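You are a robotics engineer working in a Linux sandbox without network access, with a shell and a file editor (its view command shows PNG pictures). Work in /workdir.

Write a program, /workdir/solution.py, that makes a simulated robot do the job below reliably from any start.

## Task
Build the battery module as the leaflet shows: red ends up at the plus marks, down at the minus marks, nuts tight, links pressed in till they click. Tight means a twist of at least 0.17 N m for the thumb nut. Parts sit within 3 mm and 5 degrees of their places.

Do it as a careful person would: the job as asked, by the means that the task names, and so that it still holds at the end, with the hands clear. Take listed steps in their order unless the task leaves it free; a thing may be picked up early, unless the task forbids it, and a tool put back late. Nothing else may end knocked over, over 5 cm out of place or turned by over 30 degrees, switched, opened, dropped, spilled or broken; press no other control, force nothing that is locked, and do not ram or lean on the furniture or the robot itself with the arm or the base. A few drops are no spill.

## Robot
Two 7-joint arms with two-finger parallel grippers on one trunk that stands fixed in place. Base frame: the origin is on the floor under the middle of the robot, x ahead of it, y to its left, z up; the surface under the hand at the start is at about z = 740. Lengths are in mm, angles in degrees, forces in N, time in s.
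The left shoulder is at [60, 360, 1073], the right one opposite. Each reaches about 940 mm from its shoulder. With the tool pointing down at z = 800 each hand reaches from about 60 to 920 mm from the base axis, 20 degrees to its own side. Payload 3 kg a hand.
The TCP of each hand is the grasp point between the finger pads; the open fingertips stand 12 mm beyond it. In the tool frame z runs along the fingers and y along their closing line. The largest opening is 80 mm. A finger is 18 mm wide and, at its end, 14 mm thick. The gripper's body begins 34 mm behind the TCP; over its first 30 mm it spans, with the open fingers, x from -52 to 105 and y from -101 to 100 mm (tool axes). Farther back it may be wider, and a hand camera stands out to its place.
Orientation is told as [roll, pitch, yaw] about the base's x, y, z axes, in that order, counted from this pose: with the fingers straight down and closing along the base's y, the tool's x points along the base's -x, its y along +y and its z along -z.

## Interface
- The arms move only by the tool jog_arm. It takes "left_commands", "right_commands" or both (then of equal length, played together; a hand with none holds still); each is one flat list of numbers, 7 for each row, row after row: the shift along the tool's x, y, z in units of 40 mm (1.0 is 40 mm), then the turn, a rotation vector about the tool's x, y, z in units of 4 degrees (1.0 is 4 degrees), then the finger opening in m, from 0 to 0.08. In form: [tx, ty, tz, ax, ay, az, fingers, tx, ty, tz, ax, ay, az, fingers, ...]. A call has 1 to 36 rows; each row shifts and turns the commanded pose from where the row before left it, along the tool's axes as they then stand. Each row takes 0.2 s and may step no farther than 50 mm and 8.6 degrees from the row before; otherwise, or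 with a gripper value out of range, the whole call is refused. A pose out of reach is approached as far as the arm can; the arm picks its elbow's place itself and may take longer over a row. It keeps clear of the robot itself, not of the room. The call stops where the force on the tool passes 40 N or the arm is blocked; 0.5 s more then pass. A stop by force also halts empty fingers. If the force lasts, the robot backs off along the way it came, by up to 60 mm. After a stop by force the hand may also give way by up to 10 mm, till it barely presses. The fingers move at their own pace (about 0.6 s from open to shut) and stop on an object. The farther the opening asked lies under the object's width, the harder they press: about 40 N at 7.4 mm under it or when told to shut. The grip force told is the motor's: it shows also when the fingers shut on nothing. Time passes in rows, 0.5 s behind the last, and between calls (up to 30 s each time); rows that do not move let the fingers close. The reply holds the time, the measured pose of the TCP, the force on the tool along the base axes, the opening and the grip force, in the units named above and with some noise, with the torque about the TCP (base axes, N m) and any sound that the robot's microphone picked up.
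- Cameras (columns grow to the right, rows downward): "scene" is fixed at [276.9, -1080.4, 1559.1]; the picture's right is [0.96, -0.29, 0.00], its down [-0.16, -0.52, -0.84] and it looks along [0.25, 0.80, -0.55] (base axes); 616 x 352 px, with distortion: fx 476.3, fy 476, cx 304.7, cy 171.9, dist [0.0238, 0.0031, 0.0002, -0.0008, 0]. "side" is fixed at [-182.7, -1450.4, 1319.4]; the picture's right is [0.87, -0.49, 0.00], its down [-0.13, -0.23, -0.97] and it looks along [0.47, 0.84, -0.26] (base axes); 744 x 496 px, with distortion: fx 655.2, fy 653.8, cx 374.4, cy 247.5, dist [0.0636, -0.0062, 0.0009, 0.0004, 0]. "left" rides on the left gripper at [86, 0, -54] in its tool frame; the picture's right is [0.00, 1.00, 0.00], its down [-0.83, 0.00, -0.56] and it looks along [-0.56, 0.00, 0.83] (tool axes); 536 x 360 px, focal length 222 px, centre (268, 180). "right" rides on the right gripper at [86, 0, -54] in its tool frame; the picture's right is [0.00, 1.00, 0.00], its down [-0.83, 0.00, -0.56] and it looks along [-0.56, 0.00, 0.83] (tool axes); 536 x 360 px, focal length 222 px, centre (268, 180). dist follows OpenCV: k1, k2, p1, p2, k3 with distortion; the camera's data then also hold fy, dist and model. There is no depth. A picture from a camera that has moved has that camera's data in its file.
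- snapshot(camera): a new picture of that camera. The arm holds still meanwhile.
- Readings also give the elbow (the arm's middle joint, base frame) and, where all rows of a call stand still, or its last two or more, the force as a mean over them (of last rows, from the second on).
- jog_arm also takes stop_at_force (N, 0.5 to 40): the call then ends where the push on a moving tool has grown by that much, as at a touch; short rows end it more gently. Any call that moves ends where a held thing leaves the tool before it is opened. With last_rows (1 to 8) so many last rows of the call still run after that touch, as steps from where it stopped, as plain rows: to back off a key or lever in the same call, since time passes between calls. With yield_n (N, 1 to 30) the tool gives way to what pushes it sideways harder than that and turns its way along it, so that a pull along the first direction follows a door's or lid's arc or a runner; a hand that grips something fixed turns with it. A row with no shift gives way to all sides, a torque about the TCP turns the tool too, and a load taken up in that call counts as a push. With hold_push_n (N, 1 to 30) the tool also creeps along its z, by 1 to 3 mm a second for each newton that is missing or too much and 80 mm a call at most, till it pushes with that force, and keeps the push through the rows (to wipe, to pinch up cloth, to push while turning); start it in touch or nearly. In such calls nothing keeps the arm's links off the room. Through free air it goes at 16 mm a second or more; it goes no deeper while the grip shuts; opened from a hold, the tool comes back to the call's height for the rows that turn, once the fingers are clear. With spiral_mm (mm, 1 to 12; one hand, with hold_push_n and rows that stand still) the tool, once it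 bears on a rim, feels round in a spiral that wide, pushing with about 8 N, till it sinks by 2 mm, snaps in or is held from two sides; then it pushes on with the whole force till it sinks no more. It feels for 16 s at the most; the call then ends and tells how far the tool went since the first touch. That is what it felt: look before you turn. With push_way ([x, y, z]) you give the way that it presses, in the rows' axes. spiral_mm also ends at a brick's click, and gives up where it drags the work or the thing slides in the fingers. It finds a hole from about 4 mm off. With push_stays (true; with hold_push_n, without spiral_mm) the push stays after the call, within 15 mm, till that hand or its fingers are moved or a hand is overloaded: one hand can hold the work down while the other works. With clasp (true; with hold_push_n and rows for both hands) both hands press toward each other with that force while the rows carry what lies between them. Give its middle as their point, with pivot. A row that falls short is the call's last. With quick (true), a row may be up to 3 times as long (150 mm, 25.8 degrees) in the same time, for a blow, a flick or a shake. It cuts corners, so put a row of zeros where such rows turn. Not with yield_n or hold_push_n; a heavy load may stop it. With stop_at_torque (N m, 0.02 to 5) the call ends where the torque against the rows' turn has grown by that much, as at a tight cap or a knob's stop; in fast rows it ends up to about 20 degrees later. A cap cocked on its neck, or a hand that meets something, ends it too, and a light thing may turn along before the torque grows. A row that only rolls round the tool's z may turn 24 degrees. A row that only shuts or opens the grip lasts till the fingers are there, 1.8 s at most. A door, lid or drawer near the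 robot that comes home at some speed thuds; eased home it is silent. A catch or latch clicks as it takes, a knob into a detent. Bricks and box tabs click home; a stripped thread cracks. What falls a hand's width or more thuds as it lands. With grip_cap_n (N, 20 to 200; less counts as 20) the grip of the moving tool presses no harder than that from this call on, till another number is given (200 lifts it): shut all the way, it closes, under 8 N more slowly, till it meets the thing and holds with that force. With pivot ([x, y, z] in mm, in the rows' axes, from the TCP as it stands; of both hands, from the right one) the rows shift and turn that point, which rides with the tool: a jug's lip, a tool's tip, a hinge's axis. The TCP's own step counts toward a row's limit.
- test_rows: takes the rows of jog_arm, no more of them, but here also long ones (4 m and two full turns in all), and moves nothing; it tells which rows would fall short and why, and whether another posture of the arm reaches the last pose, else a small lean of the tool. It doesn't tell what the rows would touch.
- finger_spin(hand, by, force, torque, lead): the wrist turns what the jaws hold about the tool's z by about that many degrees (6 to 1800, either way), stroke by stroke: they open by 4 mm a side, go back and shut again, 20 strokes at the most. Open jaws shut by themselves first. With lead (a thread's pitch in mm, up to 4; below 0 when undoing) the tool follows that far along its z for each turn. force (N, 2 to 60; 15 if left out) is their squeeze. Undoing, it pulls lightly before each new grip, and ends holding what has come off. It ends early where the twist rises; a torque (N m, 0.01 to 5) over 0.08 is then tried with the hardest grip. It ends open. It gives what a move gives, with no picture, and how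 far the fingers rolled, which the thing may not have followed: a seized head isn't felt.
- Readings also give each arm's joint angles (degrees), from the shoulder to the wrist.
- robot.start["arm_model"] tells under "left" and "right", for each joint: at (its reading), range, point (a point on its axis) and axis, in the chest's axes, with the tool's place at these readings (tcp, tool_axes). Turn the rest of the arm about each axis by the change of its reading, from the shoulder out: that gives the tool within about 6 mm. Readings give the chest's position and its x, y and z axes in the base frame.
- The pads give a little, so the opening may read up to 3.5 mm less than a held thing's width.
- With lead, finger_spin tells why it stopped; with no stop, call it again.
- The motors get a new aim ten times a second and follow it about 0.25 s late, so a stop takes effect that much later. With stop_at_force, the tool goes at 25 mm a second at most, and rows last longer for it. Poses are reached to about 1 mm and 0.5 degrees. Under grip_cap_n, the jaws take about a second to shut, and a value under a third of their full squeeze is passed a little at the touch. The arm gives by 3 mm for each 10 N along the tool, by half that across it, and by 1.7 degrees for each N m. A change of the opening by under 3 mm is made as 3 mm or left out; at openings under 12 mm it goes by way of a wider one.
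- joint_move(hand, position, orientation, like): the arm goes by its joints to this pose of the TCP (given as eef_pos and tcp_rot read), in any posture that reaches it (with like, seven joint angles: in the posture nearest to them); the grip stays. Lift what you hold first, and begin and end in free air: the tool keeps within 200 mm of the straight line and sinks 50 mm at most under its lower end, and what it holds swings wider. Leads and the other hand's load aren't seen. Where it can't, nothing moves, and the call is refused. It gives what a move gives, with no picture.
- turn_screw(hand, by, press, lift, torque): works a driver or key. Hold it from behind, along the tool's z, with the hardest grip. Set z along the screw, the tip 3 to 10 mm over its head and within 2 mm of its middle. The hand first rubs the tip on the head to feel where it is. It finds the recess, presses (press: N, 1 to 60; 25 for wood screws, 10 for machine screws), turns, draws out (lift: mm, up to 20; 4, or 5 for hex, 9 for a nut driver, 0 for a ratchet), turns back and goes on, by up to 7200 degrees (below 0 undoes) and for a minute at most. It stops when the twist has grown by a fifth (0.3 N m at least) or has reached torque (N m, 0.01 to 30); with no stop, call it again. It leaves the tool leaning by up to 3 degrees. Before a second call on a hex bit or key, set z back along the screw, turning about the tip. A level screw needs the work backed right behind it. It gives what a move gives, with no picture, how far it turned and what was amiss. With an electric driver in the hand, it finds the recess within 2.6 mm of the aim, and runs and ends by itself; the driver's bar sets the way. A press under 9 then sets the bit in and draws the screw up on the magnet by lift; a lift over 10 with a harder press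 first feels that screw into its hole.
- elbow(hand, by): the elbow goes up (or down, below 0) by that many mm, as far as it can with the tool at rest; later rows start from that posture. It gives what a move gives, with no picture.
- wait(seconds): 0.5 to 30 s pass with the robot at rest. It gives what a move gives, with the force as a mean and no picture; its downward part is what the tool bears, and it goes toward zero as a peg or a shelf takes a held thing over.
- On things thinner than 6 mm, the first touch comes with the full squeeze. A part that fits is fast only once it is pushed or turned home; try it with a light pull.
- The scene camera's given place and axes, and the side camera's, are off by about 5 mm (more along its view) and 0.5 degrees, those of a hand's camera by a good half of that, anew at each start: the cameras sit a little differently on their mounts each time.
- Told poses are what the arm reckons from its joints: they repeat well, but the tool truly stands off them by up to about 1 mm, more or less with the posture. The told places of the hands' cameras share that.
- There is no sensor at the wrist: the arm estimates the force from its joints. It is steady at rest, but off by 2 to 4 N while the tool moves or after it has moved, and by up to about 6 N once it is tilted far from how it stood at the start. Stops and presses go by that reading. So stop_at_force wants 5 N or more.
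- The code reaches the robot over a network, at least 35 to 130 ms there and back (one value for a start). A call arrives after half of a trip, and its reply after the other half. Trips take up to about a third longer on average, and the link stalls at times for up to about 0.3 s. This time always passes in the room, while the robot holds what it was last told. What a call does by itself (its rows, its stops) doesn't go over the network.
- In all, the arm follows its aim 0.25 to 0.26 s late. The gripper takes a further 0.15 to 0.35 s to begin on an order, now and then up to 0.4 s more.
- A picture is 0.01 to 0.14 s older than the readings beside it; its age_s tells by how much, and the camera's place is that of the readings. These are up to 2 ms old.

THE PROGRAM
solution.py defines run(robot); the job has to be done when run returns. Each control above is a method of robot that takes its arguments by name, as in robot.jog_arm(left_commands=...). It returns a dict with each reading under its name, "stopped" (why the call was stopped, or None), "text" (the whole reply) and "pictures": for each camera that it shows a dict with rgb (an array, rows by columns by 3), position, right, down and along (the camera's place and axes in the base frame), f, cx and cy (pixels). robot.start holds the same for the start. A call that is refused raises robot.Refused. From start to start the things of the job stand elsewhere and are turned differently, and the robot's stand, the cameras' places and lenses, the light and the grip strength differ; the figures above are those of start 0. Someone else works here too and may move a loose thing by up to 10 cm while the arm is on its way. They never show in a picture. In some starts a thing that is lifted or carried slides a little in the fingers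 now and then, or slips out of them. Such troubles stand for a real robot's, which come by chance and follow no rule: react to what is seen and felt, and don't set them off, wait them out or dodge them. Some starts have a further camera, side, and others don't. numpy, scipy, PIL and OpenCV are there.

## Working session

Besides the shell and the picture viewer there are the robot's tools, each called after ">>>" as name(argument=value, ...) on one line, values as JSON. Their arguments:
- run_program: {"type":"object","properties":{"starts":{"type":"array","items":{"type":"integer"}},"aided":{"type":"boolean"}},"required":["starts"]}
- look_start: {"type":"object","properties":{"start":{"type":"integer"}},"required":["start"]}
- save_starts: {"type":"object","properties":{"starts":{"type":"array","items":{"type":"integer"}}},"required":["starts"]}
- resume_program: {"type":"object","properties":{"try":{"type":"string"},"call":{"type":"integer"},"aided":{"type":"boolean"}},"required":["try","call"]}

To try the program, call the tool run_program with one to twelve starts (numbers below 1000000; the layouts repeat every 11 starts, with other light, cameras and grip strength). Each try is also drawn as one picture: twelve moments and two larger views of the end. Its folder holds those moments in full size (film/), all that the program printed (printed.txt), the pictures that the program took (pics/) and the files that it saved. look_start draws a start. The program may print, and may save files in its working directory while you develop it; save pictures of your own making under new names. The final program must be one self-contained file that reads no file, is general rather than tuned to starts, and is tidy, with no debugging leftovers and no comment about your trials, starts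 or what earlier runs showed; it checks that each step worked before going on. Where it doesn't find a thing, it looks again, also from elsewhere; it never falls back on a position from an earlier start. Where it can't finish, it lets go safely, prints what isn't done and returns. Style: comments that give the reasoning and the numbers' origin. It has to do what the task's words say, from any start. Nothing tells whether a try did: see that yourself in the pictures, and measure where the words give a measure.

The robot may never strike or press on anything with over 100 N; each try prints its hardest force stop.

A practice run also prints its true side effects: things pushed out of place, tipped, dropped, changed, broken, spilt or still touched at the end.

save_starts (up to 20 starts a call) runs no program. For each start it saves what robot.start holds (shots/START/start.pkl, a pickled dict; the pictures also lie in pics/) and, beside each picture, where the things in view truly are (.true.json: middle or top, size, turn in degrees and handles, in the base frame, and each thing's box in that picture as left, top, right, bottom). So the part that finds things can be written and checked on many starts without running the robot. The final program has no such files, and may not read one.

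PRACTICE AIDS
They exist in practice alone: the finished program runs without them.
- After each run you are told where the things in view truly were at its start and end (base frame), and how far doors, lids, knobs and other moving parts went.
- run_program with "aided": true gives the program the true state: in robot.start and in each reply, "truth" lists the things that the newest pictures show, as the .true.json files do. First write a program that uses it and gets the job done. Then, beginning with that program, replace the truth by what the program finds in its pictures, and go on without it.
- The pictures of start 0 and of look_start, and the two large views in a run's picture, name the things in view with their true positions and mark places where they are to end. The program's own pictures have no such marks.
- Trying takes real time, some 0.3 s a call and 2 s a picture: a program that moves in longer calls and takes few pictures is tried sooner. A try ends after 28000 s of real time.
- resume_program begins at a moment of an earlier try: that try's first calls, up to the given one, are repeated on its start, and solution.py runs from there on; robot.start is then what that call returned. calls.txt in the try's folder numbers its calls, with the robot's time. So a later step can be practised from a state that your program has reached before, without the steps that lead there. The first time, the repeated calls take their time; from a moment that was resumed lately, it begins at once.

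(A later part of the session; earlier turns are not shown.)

```bash
cd /workdir; ls; ls src w; wc -l src/*; cat w/build.sh
```

```text
__pycache__
log.txt
pics
runs
shots
solution.py
src
start0
w
src:
a_head.py
b_shapes.py
c_vision.py
d_arm.py
e_plan.py
f_job.py
rec.py
z_dev.py

w:
a.py
build.sh
cache.py
col.py
d.py
dry.py
e1.py
e2.py
e3.py
e4.py
e5.py
fit0.py
geo.py
l1.txt
l2.txt
lib0.py
lib1.py
m.py
m0.png
m1.png
m2.png
o.png
o2.png
p1.py
p2.py
p3.py
p4.py
p5.py
pf.py
rec.py
res.py
show.py
t.py
t2.py
t3.py
t4.py
tail.py
things0.pkl
things1.pkl
things10.pkl
things2.pkl
things3.pkl
things4.pkl
things5.pkl
things6.pkl
things7.pkl
things8.pkl
things9.pkl
v.py
x1.py
   73 src/a_head.py
  153 src/b_shapes.py
  508 src/c_vision.py
  146 src/d_arm.py
  177 src/e_plan.py
  374 src/f_job.py
   30 src/rec.py
  102 src/z_dev.py
 1563 total
#!/bin/bash
# build.sh dev|final [extra tail]
cd /workdir/src
if [ "$1" = final ]; then cat a_head.py b_shapes.py c_vision.py d_arm.py e_plan.py f_job.py | grep -v '#DEV$' > ../solution.py
else cat a_head.py b_shapes.py c_vision.py d_arm.py e_plan.py f_job.py z_dev.py $2 > ../solution.py; fi
python3 -m py_compile ../solution.py && wc -l ../solution.py
```

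```bash
cd /workdir; cat src/a_head.py src/b_shapes.py
```

```text
"""Build the battery module of the leaflet: cells, top frame, thumb nuts, links.

The hand cameras find every thing by fitting its measured shape to the pictures.
A part that does not lie ready for its place (on its side, or too far out) is first
set down upright on free table. Over its place, one picture shows both the part in
the fingers and the holder, so that the errors of arm and camera cancel.
Lengths are in mm, angles in degrees; a pose is a 4 x 4 matrix in the base frame.
"""
import itertools

import cv2
import numpy as np
from scipy.ndimage import map_coordinates
from scipy.spatial import cKDTree
from scipy.spatial.transform import Rotation

TABLE = 740.0
EX, EY, EZ = np.eye(3)
DOWN = np.diag([-1.0, 1.0, -1.0])  # the tool's axes at roll = pitch = yaw = 0


class Trouble(Exception):
    """A step went wrong in a way that a fresh look and another try may mend."""


# ---------------------------------------------------------------- geometry

def turn(degrees):
    """Rotation matrix (or matrices) for a rotation vector given in degrees."""
    return Rotation.from_rotvec(np.radians(degrees)).as_matrix()


def rotvec(matrix):
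    return np.degrees(Rotation.from_matrix(matrix).as_rotvec())


def pose(place=(0, 0, 0), axes=np.eye(3)):
    """One pose, or a stack of them."""
    place, axes = np.asarray(place, float), np.asarray(axes, float)
    out = np.zeros(np.broadcast_shapes(place.shape[:-1], axes.shape[:-2]) + (4, 4))
    out[..., :3, :3], out[..., :3, 3], out[..., 3, 3] = axes, place, 1
    return out


def carry(frame, points):
    """Points given in a frame (or in each of a stack of frames), seen from outside it."""
    return points @ np.swapaxes(frame[..., :3, :3], -1, -2) + frame[..., None, :3, 3]


def nudged(frame, change):
    """The pose shifted by change[:3] and turned about its own origin by change[3:]."""
    change = np.asarray(change, float)
    return pose(frame[..., :3, 3] + change[..., :3], turn(change[..., 3:]) @ frame[..., :3, :3])


def raised(frame, by):
    return pose(frame[..., :3, 3] + np.multiply.outer(by, EZ), frame[..., :3, :3])


def angle(a, b):
    return np.degrees(np.arctan2(np.linalg.norm(np.cross(a, b), axis=-1), np.sum(a * b, -1)))


def swing(a, b):
    """Rotation vector of the shortest turn that takes direction a to direction b."""
    axis = np.cross(a, b)
    size = np.linalg.norm(axis, axis=-1, keepdims=True)
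    return np.where(size > 1e-9, axis / np.maximum(size, 1e-9), EX) * angle(a, b)[..., None]


def tool_axes(yaw=0.0, pitch=0.0):
    return turn(np.multiply.outer(yaw, EZ)) @ turn(np.multiply.outer(pitch, EY)) @ DOWN


# ---------------------------------------------------------------- shapes
# All sizes were measured in close pictures of the hand cameras.

class Prism:
    """A convex outline in x and y, drawn out along z, in one colour class.
    With `facing` it is a flat print (a mark, a hole's mouth) seen from +z or -z only."""

    def __init__(self, outline, z, colour=None, facing=0):
        self.outline, self.z = np.array(outline, float), z
        self.colour, self.facing = colour, facing
        self.corners = np.array([[*point, height] for height in z for point in self.outline])
        self.sides = np.roll(self.outline, -1, 0) - self.outline
        outward = np.c_[self.sides[:, 1], -self.sides[:, 0], 0 * self.sides[:, 0]]
        outward /= np.linalg.norm(outward, axis=1)[:, None]
        self.normals = np.vstack([outward, EZ, -EZ])
        self.levels = np.r_[np.sum(outward[:, :2] * self.outline, 1), z[1], -z[0]]

    def outside(self, points):
        return (points @ self.normals.T - self.levels).max(-1)

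    def skin(self, spacing):
        """Points spread over the surface, each with its normal (rows of six)."""
        def spread(low, high, least=1):
            count = max(least, round((high - low) / spacing))
            return low + (np.arange(count) + 0.5) * (high - low) / count

        rows = []
        if not self.facing:
            ends = np.cumsum(np.linalg.norm(self.sides, axis=1))
            for way in spread(0, ends[-1], 6):
                i = np.searchsorted(ends, way)
                point = self.outline[i] + self.sides[i] * (1 - (ends[i] - way) / np.linalg.norm(self.sides[i]))
                rows += [[*point, z, *self.normals[i]] for z in spread(*self.z)]
        low, high = self.outline.min(0), self.outline.max(0)
        for x, y in itertools.product(spread(low[0], high[0], 2), spread(low[1], high[1], 2)):
            if self.outside(np.array([x, y, np.mean(self.z)])) <= 0:
                rows += [[x, y, self.z[way > 0], 0, 0, way] for way in (-1, 1) if way != -self.facing]
        return np.array(rows)


def block(x, y, z, colour=None, facing=0):
    return Prism([(x[0], y[0]), (x[1], y[0]), (x[1], y[1]), (x[0], y[1])], z, colour, facing)


def rod(x, radius, z, colour=None, facing=0):
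    around = np.radians(np.arange(0, 360, 15))
    return Prism(np.c_[x + radius * np.cos(around), radius * np.sin(around)], z, colour, facing)


def both(half):
    return -half, half


def at(z):
    """The z range of a flat print."""
    return z - 0.06, z + 0.06


class Shape:
    """A kind of thing: its prisms, the colour to look for first, and the ways it can rest
    on the table (axes, the height of its origin, and a malus for how rare that is)."""

    def __init__(self, name, prisms, seed=None, rests=(), spacing=8):
        self.name, self.prisms, self.seed, self.rests = name, prisms, seed, rests
        self.solids = [prism for prism in prisms if not prism.facing]
        self.corners = np.vstack([prism.corners for prism in self.solids])
        probes, colours = [], []
        for prism in prisms:
            skin = prism.skin(spacing)
            for other in prisms:
                if other is not prism:
                    skin = skin[other.outside(skin[:, :3] + 0.03 * skin[:, 3:]) > 0]
            if prism.colour:
                probes += list(skin)
                colours += [prism.colour] * len(skin)
        self.probes, self.colours = np.array(probes), np.array(colours)
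        self.anchors = self.probes[np.isin(self.colours, (seed, "mark", "warm")), :3]
        self.area = np.prod(np.sort(np.ptp(self.corners, axis=0))[1:])
        self.lever = np.linalg.norm(self.corners, axis=1).max()
        self.cloud = np.vstack([self.corners] + [prism.skin(8)[:, :3] for prism in self.solids])


class Thing:
    def __init__(self, shape, frame):
        self.shape, self.pose = shape, frame

    @property
    def place(self):
        return self.pose[:3, 3]

    def cloud(self):
        return carry(self.pose, self.shape.cloud)


UPRIGHT, ON_SIDE, ON_END, INVERTED = np.eye(3), turn(90 * EX), turn(90 * EY), turn(180 * EX)
SLOTS = 26.0 * np.arange(-2.5, 3)  # pockets and frame holes, along the holder
STUDS = both(98.0)

# The cell's z points to its red end.
CELL = Shape("cell", [
    rod(0, 10.4, (-34.2, 22.5), "teal"), rod(0, 10.8, (22.5, 33), "red"),
    rod(0, 9.5, (-35, -34.2)), rod(0, 10.5, (33, 35)),
    rod(0, 9.05, at(35), "red", 1), rod(0, 8.45, at(-35), "pale", -1),
], "teal", [(UPRIGHT, 35, 0), (INVERTED, 40, 0), (INVERTED, 35, 0.02), (ON_SIDE, 10.5, 0.02)], spacing=10)
FRAME = Shape("top frame", [
    block(both(111), both(18), both(7.3)),
    *(block(both(111), both(18), at(7.28 * way), "pale", way) for way in both(1)),
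    *(rod(x, 6.35, at(7.3), "hole", 1) for x in SLOTS),
    *(rod(x, 10.9, at(-7.3), "hole", -1) for x in SLOTS),
    *(rod(x, 4.7, at(7.3 * way), "hole", way) for x in STUDS for way in both(1)),
], "pale", [(UPRIGHT, 7.3, 0), (INVERTED, 7.3, 0.02)], spacing=13)
NUT = Shape("thumb nut", [rod(0, 12.15, (-2.8, 8.3), "dark"), rod(0, 6.6, (-8.3, -2.8), "dark")],
            "dark", [(UPRIGHT, 8.3, 0), (ON_SIDE, 12.15, 0.05), (INVERTED, 8.3, 0.05)], spacing=6)
# On its side a link lies on the edges of its plate and its handle, 3 degrees past level.
LINK = Shape("link", [
    block(both(19.7), both(6.6), (-3, 10.5), "warm"), block(both(21.7), both(8.2), (-5.7, -3), "warm"),
    *(rod(x, 4.5, (-11.5, -5.7), "warm") for x in both(13)),
], "orange", [(turn(93 * EX), 7.6, 0), (UPRIGHT, 11.5, 0.02), (INVERTED, 10.5, 0.05)], spacing=6)
RACK = Shape("rack", [
    block(both(65), both(20), (0, 24), "pale"), *(rod(x, 12.5, at(24), None, 1) for x in (-42, 0, 42)),
], "pale", [(UPRIGHT, 0, 0)], spacing=14)
# The leaflet (421 x 301, leaning back by 30 degrees) has z along its lower edge and y up.
# The strip of table before it tells it from a larger sheet farther off.
LEAFLET = Shape("leaflet", [
    Prism([(0, 3), (4, 1), (154, 262), (150, 264)], both(210.5), "pale"),
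    block((4, 190), (0, 2), both(210.5), "pale"), block((-30, -4), (-0.1, 0), both(210.5), "table"),
], "pale", [(ON_SIDE, 0, 0)], spacing=45)
PARTS = {CELL: 6, FRAME: 1, NUT: 2, LINK: 3}
PAD = [8.45, 9.3, 10.1, -8.4, 7.94, -5.1]


def holder_shape(colours=("mark",) * 6):
    """The holder, x along the row of pockets, with its marks on the +y side."""
    return Shape("holder", [
        block(both(124), (-32, 44.5), (0, 8), "pale"), block(both(111), both(18), (8, 31), "dark"),
        *(block((x - 10, x + 10), (22, 40), at(8.3), colour, 1) for x, colour in zip(SLOTS, colours)),
        *(rod(x, 7, (31, 73.5)) for x in STUDS), *(rod(x, 3, (73.5, 107.5)) for x in STUDS),
    ], "red", [(UPRIGHT, 0, 0)], spacing=20)


def hand_boxes(opening):
    """Fingers (tip, middle, root), palm, camera and wrist as boxes in the tool frame."""
    gap = opening / 2
    fingers = [(both(9.5), (gap, gap + 13), (-5, 12)), (both(9.5), (gap + 5, gap + 19), (-14, -5)),
               (both(10.5), (gap + 7, gap + 25), (-34, -14))]
    fingers += [(x, (-y[1], -y[0]), z) for x, y, z in fingers]
    body = [(both(27), both(102), (-50, -34)), (both(33), both(104), (-110, -50)),
            ((-53, 30), both(45), (-110, -46)), ((30, 97), both(24), (-110, -46)),
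            ((97, 106), both(24), (-110, -55)), (both(62), both(62), (-170, -110)),
            (both(85), both(85), (-290, -170))]
    return np.array(fingers + body, float)
```

```bash
cd /workdir; cat src/c_vision.py
```

```text
# ---------------------------------------------------------------- pictures

# A hand camera in the tool frame, as told: its columns are right, down and along.
CAMERA = pose([86, 0, -53.5], np.transpose([[0, 1, 0], [-0.8266, 0, -0.5628], [-0.5628, 0, 0.8266]]))
# For each colour class, the mix of red, green and blue (the table being 1, 1, 1) that is
# higher on it than round it. Mixes that sum to zero do not see shadows on the table.
EDGE_MIX = {"teal": (-1, 1, 0), "red": (1, -1, 0), "warm": (0.5, 0, -0.5), "pale": (1, 0, -1),
            "white": (0, 1, 0), "mark": (1, 0, 0), "dark": (0, -1, 0), "hole": (0, -1, 0)}
# For each colour class that is searched for, the prisms that may look like it.
LOOKS = {"teal": ["teal"], "red": ["red", "warm"], "orange": ["warm"], "warm": ["red", "warm"],
         "pale": ["pale", "white"], "white": ["pale", "white"], "dark": ["dark", "hole", None]}


def grown(mask, pixels):
    return cv2.dilate(mask.astype(np.uint8), np.ones((2 * pixels + 1,) * 2, np.uint8)) > 0


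def ramp(value, zero, one):
    return np.clip((value - zero) / (one - zero), 0, 1)


class View:
    """One picture of a hand camera, with colours taken relative to the table's."""

    def __init__(self, picture, arm):
        self.arm, self.opening = arm, arm.width
        self.rgb = picture["rgb"].astype(np.float32)
        self.focal, self.centre = picture["f"], np.array([picture["cx"], picture["cy"]]) - 0.5
        axes = Rotation.from_matrix(np.transpose([picture[k] for k in ("right", "down", "along")]))
        self.told = pose(picture["position"], axes.as_matrix()) @ np.linalg.inv(pose(
            CAMERA[:3, 3], Rotation.from_matrix(CAMERA[:3, :3]).as_matrix()))
        self.lead = self.told[:3, 3] - arm.told[:3, 3]
        self.size = np.array(self.rgb.shape[1::-1])
        pixels = np.dstack(np.meshgrid(*map(np.arange, self.size)))
        self.rays = np.dstack([(pixels - self.centre) / self.focal, np.ones(pixels.shape[:2])]).astype(np.float32)
        self.classify()
        self.cover([])

    @property
    def tool(self):
        return pose(self.told[:3, 3] + self.arm.bias, self.told[:3, :3])

    @property
    def camera(self):
        return self.tool @ nudged(CAMERA, self.arm.mount)

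    def classify(self):
        smooth = cv2.GaussianBlur(self.rgb, (0, 0), 0.6) + 6  # the 6 calms the grain of dark pixels
        if self.arm.table_colour is None:
            spots = pose([[x, y, TABLE] for x in range(350, 900, 10) for y in range(-450, 450, 10)])
            u, v, _, seen = self.pixels(spots[:, :3, 3])
            self.arm.table_colour = np.median(smooth[v[seen], u[seen]], 0)
        logs = np.log(smooth / self.arm.table_colour)
        like = (np.ptp(logs, axis=2) < 0.12) & (abs(logs[..., 1]) < 0.7)
        self.table = np.median(smooth[like], 0) if like.sum() > 2000 else self.arm.table_colour
        red, light, blue = np.moveaxis(np.log(smooth / self.table), 2, 0)
        red, blue = red - light, blue - light
        teal, warm = ramp(red, -0.25, -0.6), ramp(red, 0.45, 0.75)
        grey = ramp(red - blue, 0.1, 0.22) * (1 - warm)
        # A nut's top is a dark grey; its sides mirror the table, but far darker than a shadow.
        dark = np.maximum(ramp(light, -1.1, -1.6), grey * ramp(light, -0.5, -0.8))
        self.classes = {
            "teal": teal, "red": warm * ramp(blue, -0.6, -0.35), "orange": warm * ramp(blue, -0.35, -0.6),
            "warm": ramp(red - blue, 0.5, 0.9), "pale": grey * ramp(light, -0.9, -0.6),
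            "white": grey * ramp(light, -0.15, 0.1), "dark": dark * (1 - teal) * (1 - warm),
            "hole": ramp(light, 0.1, -0.3), "table": ramp(np.hypot(red, blue), 0.16, 0.08) * ramp(light, -1.2, -0.9)}
        self.classes["mark"] = np.maximum(self.classes["red"], grey * ramp(light, 0.1, 0.3))

    def edge_image(self, colour):
        return self.rgb @ (np.array(EDGE_MIX[colour]) / self.table).astype(np.float32)

    def project(self, points, camera=None):
        """Column, row and depth of points in the base frame."""
        camera = self.camera if camera is None else camera
        local = (points - camera[:3, 3]) @ camera[:3, :3]
        depth = local[..., 2:]
        return np.concatenate([self.centre + self.focal * local[..., :2] / np.maximum(depth, 1), depth], -1)

    def pixels(self, points):
        spots = self.project(points)
        inside = np.all((spots[..., :2] > 0) & (spots[..., :2] < self.size - 1), -1) & (spots[..., 2] > 10)
        u, v = np.moveaxis(np.clip(spots[..., :2] + 0.5, 0, self.size - 1).astype(int), -1, 0)
        return u, v, spots[..., 2], inside

    def render(self, prisms, frame):
        """For each pixel, the depth at which its ray meets the prisms (else infinite), and
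        the number of the prism that it meets."""
        depth = np.full(self.rays.shape[:2], np.inf, np.float32)
        number = np.full(depth.shape, -1, np.int8)
        eye = np.linalg.inv(frame) @ self.camera
        for k, prism in enumerate(prisms):
            spots = self.project(prism.corners, eye)
            low, high = np.zeros(2, int), self.size
            if spots[:, 2].min() > 1:
                low = np.clip(spots[:, :2].min(0), 0, self.size).astype(int)
                high = np.clip(spots[:, :2].max(0) + 2, 0, self.size).astype(int)
            if spots[:, 2].max() < 1 or (high <= low).any():
                continue
            window = np.s_[low[1]:high[1], low[0]:high[0]]
            slope = np.tensordot((prism.normals @ eye[:3, :3]).astype(np.float32), self.rays[window], (1, 2))
            reach = (prism.levels - prism.normals @ eye[:3, 3]).astype(np.float32)[:, None, None] / (slope + 1e-9)
            enter, leave = np.where(slope < 0, reach, 0).max(0), np.where(slope < 0, np.inf, reach).min(0)
            front = (enter < leave) & (enter < depth[window])
            depth[window][front], number[window][front] = enter[front], k
        return depth, number

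    def cover(self, things):
        """Start afresh from what is known to stand in the picture: the hand and these things."""
        hand = self.render([block(*box) for box in hand_boxes(self.opening)[:8]], self.tool)[0]
        self.depth = cv2.erode(hand, np.ones((5, 5), np.uint8))
        self.clutter = np.isfinite(self.depth)  # where any colour may show: the hand, the leaflet
        self.claimed = dict.fromkeys(self.classes, self.clutter)
        for thing in things:
            self.add(thing)

    def add(self, thing):
        depth, number = self.render(thing.shape.prisms, thing.pose)
        front = depth < self.depth
        self.depth = np.minimum(self.depth, depth)
        for colour, looks in LOOKS.items() if front.any() else ():
            mask = np.array([prism.colour in looks for prism in thing.shape.prisms] + [False])[number]
            self.claimed[colour] = (self.claimed[colour] & grown(~front, 2)) | grown(mask & front, 2)
        if thing.shape is LEAFLET:
            self.clutter = self.clutter | grown(number == 0, 2)

    def strange(self, colour):
        """Pixels of a colour that no known thing accounts for."""
        return (self.classes[colour] > 0.5) & ~self.claimed[colour] & ~self.clutter


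# ---------------------------------------------------------------- fitting outlines

def outline_samples(spots, merge):
    """Points 2 px apart on the outlines of convex point sets, as (set, corner, next corner,
    share of the way, normal). With merge, points that another set covers are left out."""
    hulls = [cv2.convexHull(s[:, :2].astype(np.float32), returnPoints=False).ravel() for s in spots]
    edges = []
    for points, hull in zip(spots, hulls):
        start, side = points[hull, :2], points[np.roll(hull, -1), :2] - points[hull, :2]
        length = np.maximum(np.linalg.norm(side, axis=1), 1e-6)
        edges.append((start, side, length, np.c_[side[:, 1], -side[:, 0]] / length[:, None]))
    for k, (hull, (start, side, length, normal)) in enumerate(zip(hulls, edges)):
        ends = np.cumsum(length)
        way = np.arange(1, ends[-1], max(2, ends[-1] / 400))
        i = np.searchsorted(ends, way)
        left = ends[i] - way
        keep = (length[i] < 6) | (np.minimum(left, length[i] - left) > 1.5)  # blur rounds the corners
        share = 1 - left / length[i]
        beyond = start[i] + share[:, None] * side[i] + normal[i]
        for j, (other, _, _, outward) in enumerate(edges):
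            if merge and j != k:
                keep &= (beyond @ outward.T - np.sum(other * outward, 1)).max(1) > 1
        yield hull[i][keep], np.roll(hull, -1)[i][keep], share[keep, None], normal[i][keep]


def nearest_edge(image, points, normals, reach):
    """How far along each normal the image falls most steeply, and by how much per pixel."""
    steps = np.arange(-reach - 1, reach + 1.01, 0.25)
    line = (points[:, None] + steps[:, None] * normals[:, None]).astype(np.float32)
    values = map_coordinates(image, [line[..., 1], line[..., 0]], order=3, cval=np.nan, prefilter=False)
    fall, steps = values[:, :-4] - values[:, 4:], steps[2:-2]
    peak = (fall[:, 1:-1] >= fall[:, :-2]) & (fall[:, 1:-1] >= fall[:, 2:])
    worth = np.where(peak, fall[:, 1:-1], 0) * np.exp(-0.5 * (steps[1:-1] / reach) ** 2)
    best, each = worth.argmax(1) + 1, np.arange(len(points))
    a, b, c = (np.nan_to_num(fall[each, best + k]) for k in (-1, 0, 1))
    shift = steps[best] + 0.25 * np.clip((a - c) / np.minimum(2 * (a - 2 * b + c), -1e-9), -1, 1)
    return shift, np.where(worth.max(1) > 0, b, 0)


class Outline:
    """Prisms whose joint outline is to match the edges in a view. `where` gives, for the
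    unknowns, the camera's pose in the prisms' frame. `sides` may pick samples by their normal."""

    def __init__(self, view, prisms, where, merge=True, sides=None):
        self.view, self.prisms, self.where, self.merge, self.sides = view, prisms, where, merge, sides
        self.images = {colour: view.edge_image(colour) for colour in EDGE_MIX.keys() & {p.colour for p in prisms}}

    def equations(self, unknowns, reach):
        view = self.view
        cameras = [self.where(unknowns + nudge) for nudge in 0.01 * np.eye(len(unknowns) + 1)[:, 1:]]
        prisms = [p for p in self.prisms if view.project(p.corners, cameras[0])[:, 2].min() > 10
                  and p.facing * (cameras[0][2, 3] - p.z[0]) >= 0]
        spots = [np.array([view.project(p.corners, camera) for camera in cameras]) for p in prisms]
        for prism, corners, (a, b, share, normals) in zip(
                prisms, spots, outline_samples([s[0] for s in spots], self.merge)):
            if prism.colour not in self.images:
                continue
            points = corners[:, a] * (1 - share) + corners[:, b] * share
            good = np.all((points[0, :, :2] > 2) & (points[0, :, :2] < view.size - 3), 1)
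            if self.sides:
                good &= self.sides(normals)
            else:
                for offset in both(2):
                    u, v = np.clip(points[0, :, :2] + offset * normals + 0.5, 0, view.size - 1).astype(int).T
                    good &= view.depth[v, u] > points[0, :, 2] - 3
            if good.any():
                points, normals = points[:, good, :2], normals[good]
                shift, fall = nearest_edge(self.images[prism.colour], points[0], normals, reach)
                slope = np.sum((points[1:] - points[0]) * normals, 2).T / 0.01
                yield np.c_[slope, np.ones(len(shift)), np.where(fall > 0.035, shift, np.nan)]  # weaker: grain


def fit(outlines, doubt, reaches=(5, 3, 2, 2)):
    """Unknowns (expected at 0, within `doubt`) that lay the outlines on the edges, by robust
    least squares, looking `reaches` px for an edge. Also gives the share that lies on one.
    Light and blur move all edges in or out by some 0.4 px; that is one more unknown."""
    unknowns, stiffness = np.zeros(len(doubt)), np.r_[doubt, 0.4] ** -2.0
    for reach in reaches:
        rows = np.vstack([np.zeros((0, len(doubt) + 2))]
                         + [row for outline in outlines for row in outline.equations(unknowns, reach)])
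        found = rows[np.isfinite(rows[:, -1])]
        if len(found) < 10:
            return unknowns, 0.0
        slope, shift, step = found[:, :-1], found[:, -1], 0 * stiffness
        for _ in range(8):
            rest = shift - slope @ step
            # Neighbouring samples err alike, so each counts as good to 1 px only.
            weighted = slope.T / (1 + (rest / max(0.3, 1.5 * np.median(abs(rest)))) ** 2)
            step = np.linalg.solve(weighted @ slope + np.diag(stiffness),
                                   weighted @ shift - stiffness * np.r_[unknowns, 0])
        unknowns = unknowns + step[:-1]
    return unknowns, np.sum(1 / (1 + (rest / 0.8) ** 4)) / len(rows)


def outlines_of(shape, view, where):
    prints = [prism for prism in shape.prisms if prism.facing]
    return [Outline(view, shape.solids, where), Outline(view, prints, where, merge=False)]


def refine(shape, views, frame, doubt, reaches=(5, 3, 2, 2), about=None):
    """The pose near `frame` that fits the views best, after the share of its outline that
    lies on edges. The doubt is in shifts and turns along the axes of the pose `about`."""
    about = pose(frame[:3, 3]) if about is None else about
    local = np.linalg.inv(about) @ frame

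    def moved(x):
        return about @ pose(x[:3], turn(x[3:])) @ local

    outlines = []
    for view in views:
        if view.pixels(carry(frame, shape.probes[:, :3]))[3].any():
            outlines += outlines_of(shape, view, lambda x, eye=view.camera: np.linalg.inv(moved(x)) @ eye)
    change, share = fit(outlines, doubt, reaches)
    return share, moved(change)


# ---------------------------------------------------------------- finding things

RANDOM = np.random.default_rng(0)
SLIDING = np.array([1, 1, 0.02, 0.02, 0.02, 1])  # how a thing that rests on the table can move
ANYHOW = np.ones(6)


def agreement(shape, views, frames):
    """For each pose, the share of its surface in view that shows the shape's colours.
    What is hidden, or has that colour for a known reason, counts neither way."""
    hit, seen = np.zeros(len(frames)), np.zeros(len(frames))
    points = carry(frames, shape.probes[:, :3]).astype(np.float32)
    normals = (shape.probes[:, 3:] @ frames[:, :3, :3].transpose(0, 2, 1)).astype(np.float32)
    for view in views:
        u, v, depth, inside = view.pixels(points)
        sight = view.camera[:3, 3].astype(np.float32) - points
        facing = np.sum(sight * normals, 2) / np.linalg.norm(sight, axis=2)
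        weight = np.clip(2 * facing, 0, 1) * (inside & (depth < view.depth[v, u] - 3))
        for colour in sorted(set(shape.colours)):
            these = shape.colours == colour
            spots = v[:, these], u[:, these]
            counts = weight[:, these] * ~view.claimed[colour][spots]
            hit += np.sum(counts * view.classes[colour][spots], 1)
            seen += counts.sum(1)
    return hit / (seen + 0.06 * len(shape.probes) * np.sqrt(len(views)))  # the unseen earns nothing


def overlap(shape, views, frame):
    """How well the silhouette matches: the share of it that has the shape's colours, less the
    share of a 4 mm margin that has them too. Up to 1; near 0 where little of it is in view."""
    good, area = 0.0, 0.15
    for view in views:
        depth, number = view.render(shape.prisms, frame)
        whole, shown = number >= 0, depth < view.depth - 3
        if not shown.any():
            continue
        matches = [view.classes[prism.colour][shown & (number == k) & ~view.claimed[prism.colour]]
                   for k, prism in enumerate(shape.prisms) if prism.colour]
        matches = np.concatenate(matches)
        if len(matches):
            scale = view.focal / np.median(depth[whole])  # px per mm
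            margin = grown(shown, int(np.ceil(4 * scale))) & ~whole
            spill = (margin & view.strange(shape.seed)).sum() / max(margin.sum(), 1)
            weight = scale * len(matches) / max(whole.sum(), shape.area * scale ** 2 / 3)
            good, area = good + weight * (matches.mean() - spill), area + weight
    return good / area


def blobs(shape, view):
    """The rays through each unexplained patch of the shape's colour that suits its size."""
    count, labels, stats, middles = cv2.connectedComponentsWithStats(view.strange(shape.seed).astype(np.uint8))
    camera = view.camera
    for k in np.flatnonzero(stats[1:, cv2.CC_STAT_AREA] > 12) + 1:
        ray = camera[:3, :3] @ view.rays[int(middles[k, 1]), int(middles[k, 0])]
        depth = (TABLE + 15 - camera[2, 3]) / min(ray[2], -0.01)
        area = stats[k, cv2.CC_STAT_AREA] * (depth / view.focal) ** 2
        if shape is LEAFLET:
            fits = stats[k, cv2.CC_STAT_AREA] > 3000
        else:
            fits = 100 < area < 5 * shape.area and on_table(camera[:3, 3] + depth * ray, -120)
        if fits:
            yield camera[:3, 3], view.rays[labels == k] @ camera[:3, :3].T


def guesses(shape, views, count, resting):
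    """Poses that put a point of the shape's surface on an unexplained pixel of its colour."""
    patches = [patch for view in views for patch in blobs(shape, view)]
    if not patches:
        return np.zeros((0, 4, 4))
    each = count // len(patches) + 1
    count = each * len(patches)
    origins = np.repeat([origin for origin, _ in patches], each, 0)
    rays = np.vstack([RANDOM.choice(rays, each) for _, rays in patches])
    if resting:
        rests = RANDOM.integers(len(shape.rests), size=count)
        yaws = RANDOM.uniform(*both(40 if shape is LEAFLET else 180), (count, 1))  # it faces the robot
        axes = turn(yaws * EZ) @ np.array([rest[0] for rest in shape.rests])[rests]
        height = TABLE + np.array([rest[1] for rest in shape.rests])[rests]
    else:
        axes = Rotation.from_quat(RANDOM.normal(size=(count, 4))).as_matrix()
        height = TABLE - (shape.corners @ axes[:, 2].T).min(0) + 100 * RANDOM.random(count) ** 3
    anchors = np.einsum("nij,nj->ni", axes, RANDOM.choice(shape.anchors, count))
    reach = (height + anchors[:, 2] - origins[:, 2]) / np.minimum(rays[:, 2], -0.01)
    frames = pose(origins + rays * reach[:, None] - anchors, axes)
    return frames[on_table(frames[:, :3, 3]) & (reach > 0)]


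def on_table(points, margin=0):
    """The table between its front edge, the wall at its left and the stock at its back."""
    x, y = points[..., 0], points[..., 1]
    return (x > 260 + margin) & (x < 1060 - margin) & (y > -600 + margin) & (y < 620 - margin)


def climb(shape, views, frames, freedom):
    """Improve each pose by ever smaller random steps."""
    scores = agreement(shape, views, frames)
    for stride in np.geomspace(max(5, shape.lever / 8), 1, 5 + int(shape.lever / 60)):
        steps = RANDOM.normal(size=(len(frames), 24, 6)) * freedom * np.repeat([stride, 80 * stride / shape.lever], 3)
        trials = nudged(np.repeat(frames, 24, 0), steps.reshape(-1, 6))
        results = agreement(shape, views, trials).reshape(-1, 24)
        better = results.max(1) > scores
        frames[better] = trials.reshape(-1, 24, 4, 4)[np.arange(len(frames)), results.argmax(1)][better]
        scores = np.maximum(scores, results.max(1))
    order = np.argsort(-scores)
    return frames[order], scores[order]


def peaks(shape, views, frames, freedom, count):
    """Of many rough poses, up to `count` that differ and match well, the best first."""
    if not len(frames):
        return []
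    chosen = []
    for frame in frames[np.argsort(-agreement(shape, views, frames))[:600]]:
        near = [np.linalg.norm(frame[:3, 3] - other[:3, 3]) < max(25, shape.lever / 4) for other in chosen]
        if sum(near) < max(4, 32 / count) and len(chosen) < 4 * count:
            chosen.append(frame)
    distinct = []
    for frame, score in zip(*climb(shape, views, np.array(chosen), freedom)):
        if score > 0.2 and len(distinct) < count and all(apart(shape, frame, other) > 9 for other in distinct):
            distinct.append(frame)
    return sorted(((overlap(shape, views, frame), frame) for frame in distinct), key=first, reverse=True)


def judge(shape, views, frame, freedom):
    """The refined pose, after its quality: the mean of how its area and its edges match."""
    reaches = (20, 12, 6, 3, 2) if shape is LEAFLET else (6, 4, 2, 2)
    share, frame = refine(shape, views, frame, max(5, shape.lever / 10) * freedom, reaches)
    area = overlap(shape, views, frame)
    return min((area + share) / 2, 1.5 * area), frame


def best_pose(shape, views, rough, spread=3):
    """The pose of a part near a rough one, after its quality. The ways of resting differ
    little in outline, so each gets a search of its own, and the rarer ones must match better.
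    A poor match means that the part leans on something or stands on it."""
    best = (0.0, rough)
    for axes, height, rarity in shape.rests:
        places = np.c_[rough[:2, 3] + spread * RANDOM.normal(size=(300, 2)), np.full(300, TABLE + height)]
        frames = pose(places, turn(RANDOM.uniform(0, 360, (300, 1)) * EZ) @ axes)
        for area, frame in peaks(shape, views, frames, SLIDING, 3)[:2]:
            if area > best[0] - 0.25:
                quality, frame = judge(shape, views, frame, SLIDING)
                best = max(best, (quality - rarity, frame), key=first)
    if best[0] < 0.7:
        frames = nudged(rough, RANDOM.normal(size=(500, 6)) * RANDOM.random((500, 1)) * np.repeat([6, 30], 3))
        for _, frame in peaks(shape, views, frames, ANYHOW, 3):
            quality, frame = judge(shape, views, frame, ANYHOW)
            best = max(best, (quality - 0.08, frame), key=first)
    if shape is FRAME:  # its row of holes also fits one pitch off
        for frame in best[1] @ pose([[26, 0, 0], [-26, 0, 0]]):
            best = max(best, judge(shape, views, frame, SLIDING), key=first)
    return best


def renewed(shape, view, frame):
    """A part's pose from one close picture, after its quality. One picture tells height
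    poorly, so what was known of the way it rests holds unless it matches clearly worse."""
    freedom = ANYHOW / 2
    for axes, height, _ in shape.rests:
        up = frame[2, :3]  # in the part's axes
        level = axes[2] if abs(axes[2, 2]) > 0.9 else np.r_[up[:2] / max(np.hypot(*up[:2]), 0.01), axes[2, 2]]
        if abs(frame[2, 3] - TABLE - height) < 2.5 and angle(up, level) < 6:
            frame = pose([*frame[:2, 3], TABLE + height], frame[:3, :3] @ turn(swing(level, up)))
            freedom = SLIDING
    kept = judge(shape, [view], frame, freedom)
    other = best_pose(shape, [view], frame)
    alike = apart(shape, kept[1], other[1]) < 10
    return kept if kept[0] > other[0] - (0.12 if alike else 0.05) else other


def first(pair):
    return pair[0]


def apart(shape, a, b):
    """How far two poses differ, in mm, but for the shape's symmetry."""
    tilt = angle(a[:3, 2], b[:3, 2])
    spin = 0 if shape in (CELL, NUT) else 90 - abs(90 - angle(a[:3, 0], b[:3, 0]))
    return np.linalg.norm(a[:3, 3] - b[:3, 3]) + shape.lever * np.radians(max(tilt, spin))


def find(shape, views, count=1):
    """Up to `count` things of a shape. Those at rest on the table are looked for first, and
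    a middling match is taken only when two searches have shown no better one."""
    found, matches = [], []

    def accept(least):
        for quality, frame in sorted(matches, key=first, reverse=True):
            if quality > least and len(found) < count and overlap(shape, views, frame) > 0.25:
                found.append(Thing(shape, frame))
                for view in views:
                    view.add(found[-1])

    for resting, least in (True, 0.68), (True, 0.56), (False, 0.56), (True, 0.5), (False, 0.5):
        if len(found) < count and (resting or shape in PARTS):
            frames = guesses(shape, views, 3000, resting)
            for _, frame in peaks(shape, views, frames, SLIDING if resting else ANYHOW, 6 + 2 * count):
                known = any(apart(shape, frame, other) < 9 for _, other in matches)
                if len(found) < count and not known and overlap(shape, views, frame) > 0.25:
                    matches.append(best_pose(shape, views, frame) if shape in PARTS
                                   else judge(shape, views, frame, SLIDING))
                    DBG(shape.name,round(matches[-1][0],2),(matches[-1][1][:3,3].round(1),round(angle(matches[-1][1][:3,2],EZ))),resting)  #DEV
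                    accept(0.68)
            accept(least)
    return found


def pad_outlines(view, mount):
    """The outer edges of the black finger pads: the one thing in view that rides with the tool."""
    def where(x):
        return nudged(CAMERA, mount(x))

    outlines = []
    for way in both(1):
        gap = view.opening / 2
        front = block(at(PAD[0]), sorted(way * np.array([gap + 1, gap + PAD[1]])), (-4, PAD[2]), "dark")
        top = block((PAD[3], 8), sorted(way * np.array([gap + 1, gap + PAD[4]])), at(PAD[5]), "dark")
        for face, end in ((front, -1), (top, 1)):
            outlines.append(Outline(view, [face], where,
                                    sides=lambda n, way=way, end=end: (way * n[:, 0] > 0.3) | (end * n[:, 1] > 0.95)))
    return outlines


def mount_from_pads(views):
    """A first value for how the camera sits off its told place, which may be 8 mm."""
    best = (0, np.zeros(6))
    for start in itertools.product((0, -5, 5), (0, -5, 5), (0,), (0,), (0,), (0,)):
        outlines = [outline for view in views for outline in pad_outlines(view, lambda x: start + x)]
        change, support = fit(outlines, [4, 4, 4, 0.1, 0.1, 0.1], (9, 6, 4, 2))
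        best = max(best, (support, start + change), key=first)
    return best[1]


def calibrate(arm, views, holder):
    """Fit the camera's mount to the finger pads and to the holder's marks, seen from several
    sides. Returns where the holder then stands for this arm."""
    marks, start = [prism for prism in holder.shape.prisms if prism.facing], arm.mount

    def holder_at(x):
        return nudged(holder.pose, [*x[6:9], 0, 0, x[9]])

    outlines = pad_outlines(views[-1], lambda x: start + x[:6]) + pad_outlines(views[-2], lambda x: start + x[:6])
    for view in views:
        outlines.append(Outline(view, marks, lambda x, tool=view.tool: np.linalg.inv(holder_at(x)) @ tool
                                @ nudged(CAMERA, start + x[:6]), merge=False))
    change, support = fit(outlines, [2, 2, 2, 0.5, 0.5, 0.5, 5, 5, 2, 2], (6, 4, 3, 2, 2))
    if support < 0.4:
        raise Trouble("the holder's marks are not seen clearly")
    arm.mount = start + change[:6]
    return holder_at(change)


def plus_marks(views, holder):
    """For each pocket, whether its mark is a red plus (else it is a white minus)."""
    votes = np.zeros(6)
    spots = np.array([[[x + dx, 31 + dy, 8.3] for dx in both(6) for dy in both(5)] for x in SLOTS])
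    for view in views:
        u, v, depth, inside = view.pixels(carry(holder.pose, spots))
        clear = inside & (depth < view.depth[v, u] + 5)
        votes += np.sum(clear * (view.classes["red"][v, u] - view.classes["white"][v, u]), 1)
    return votes > 0
```

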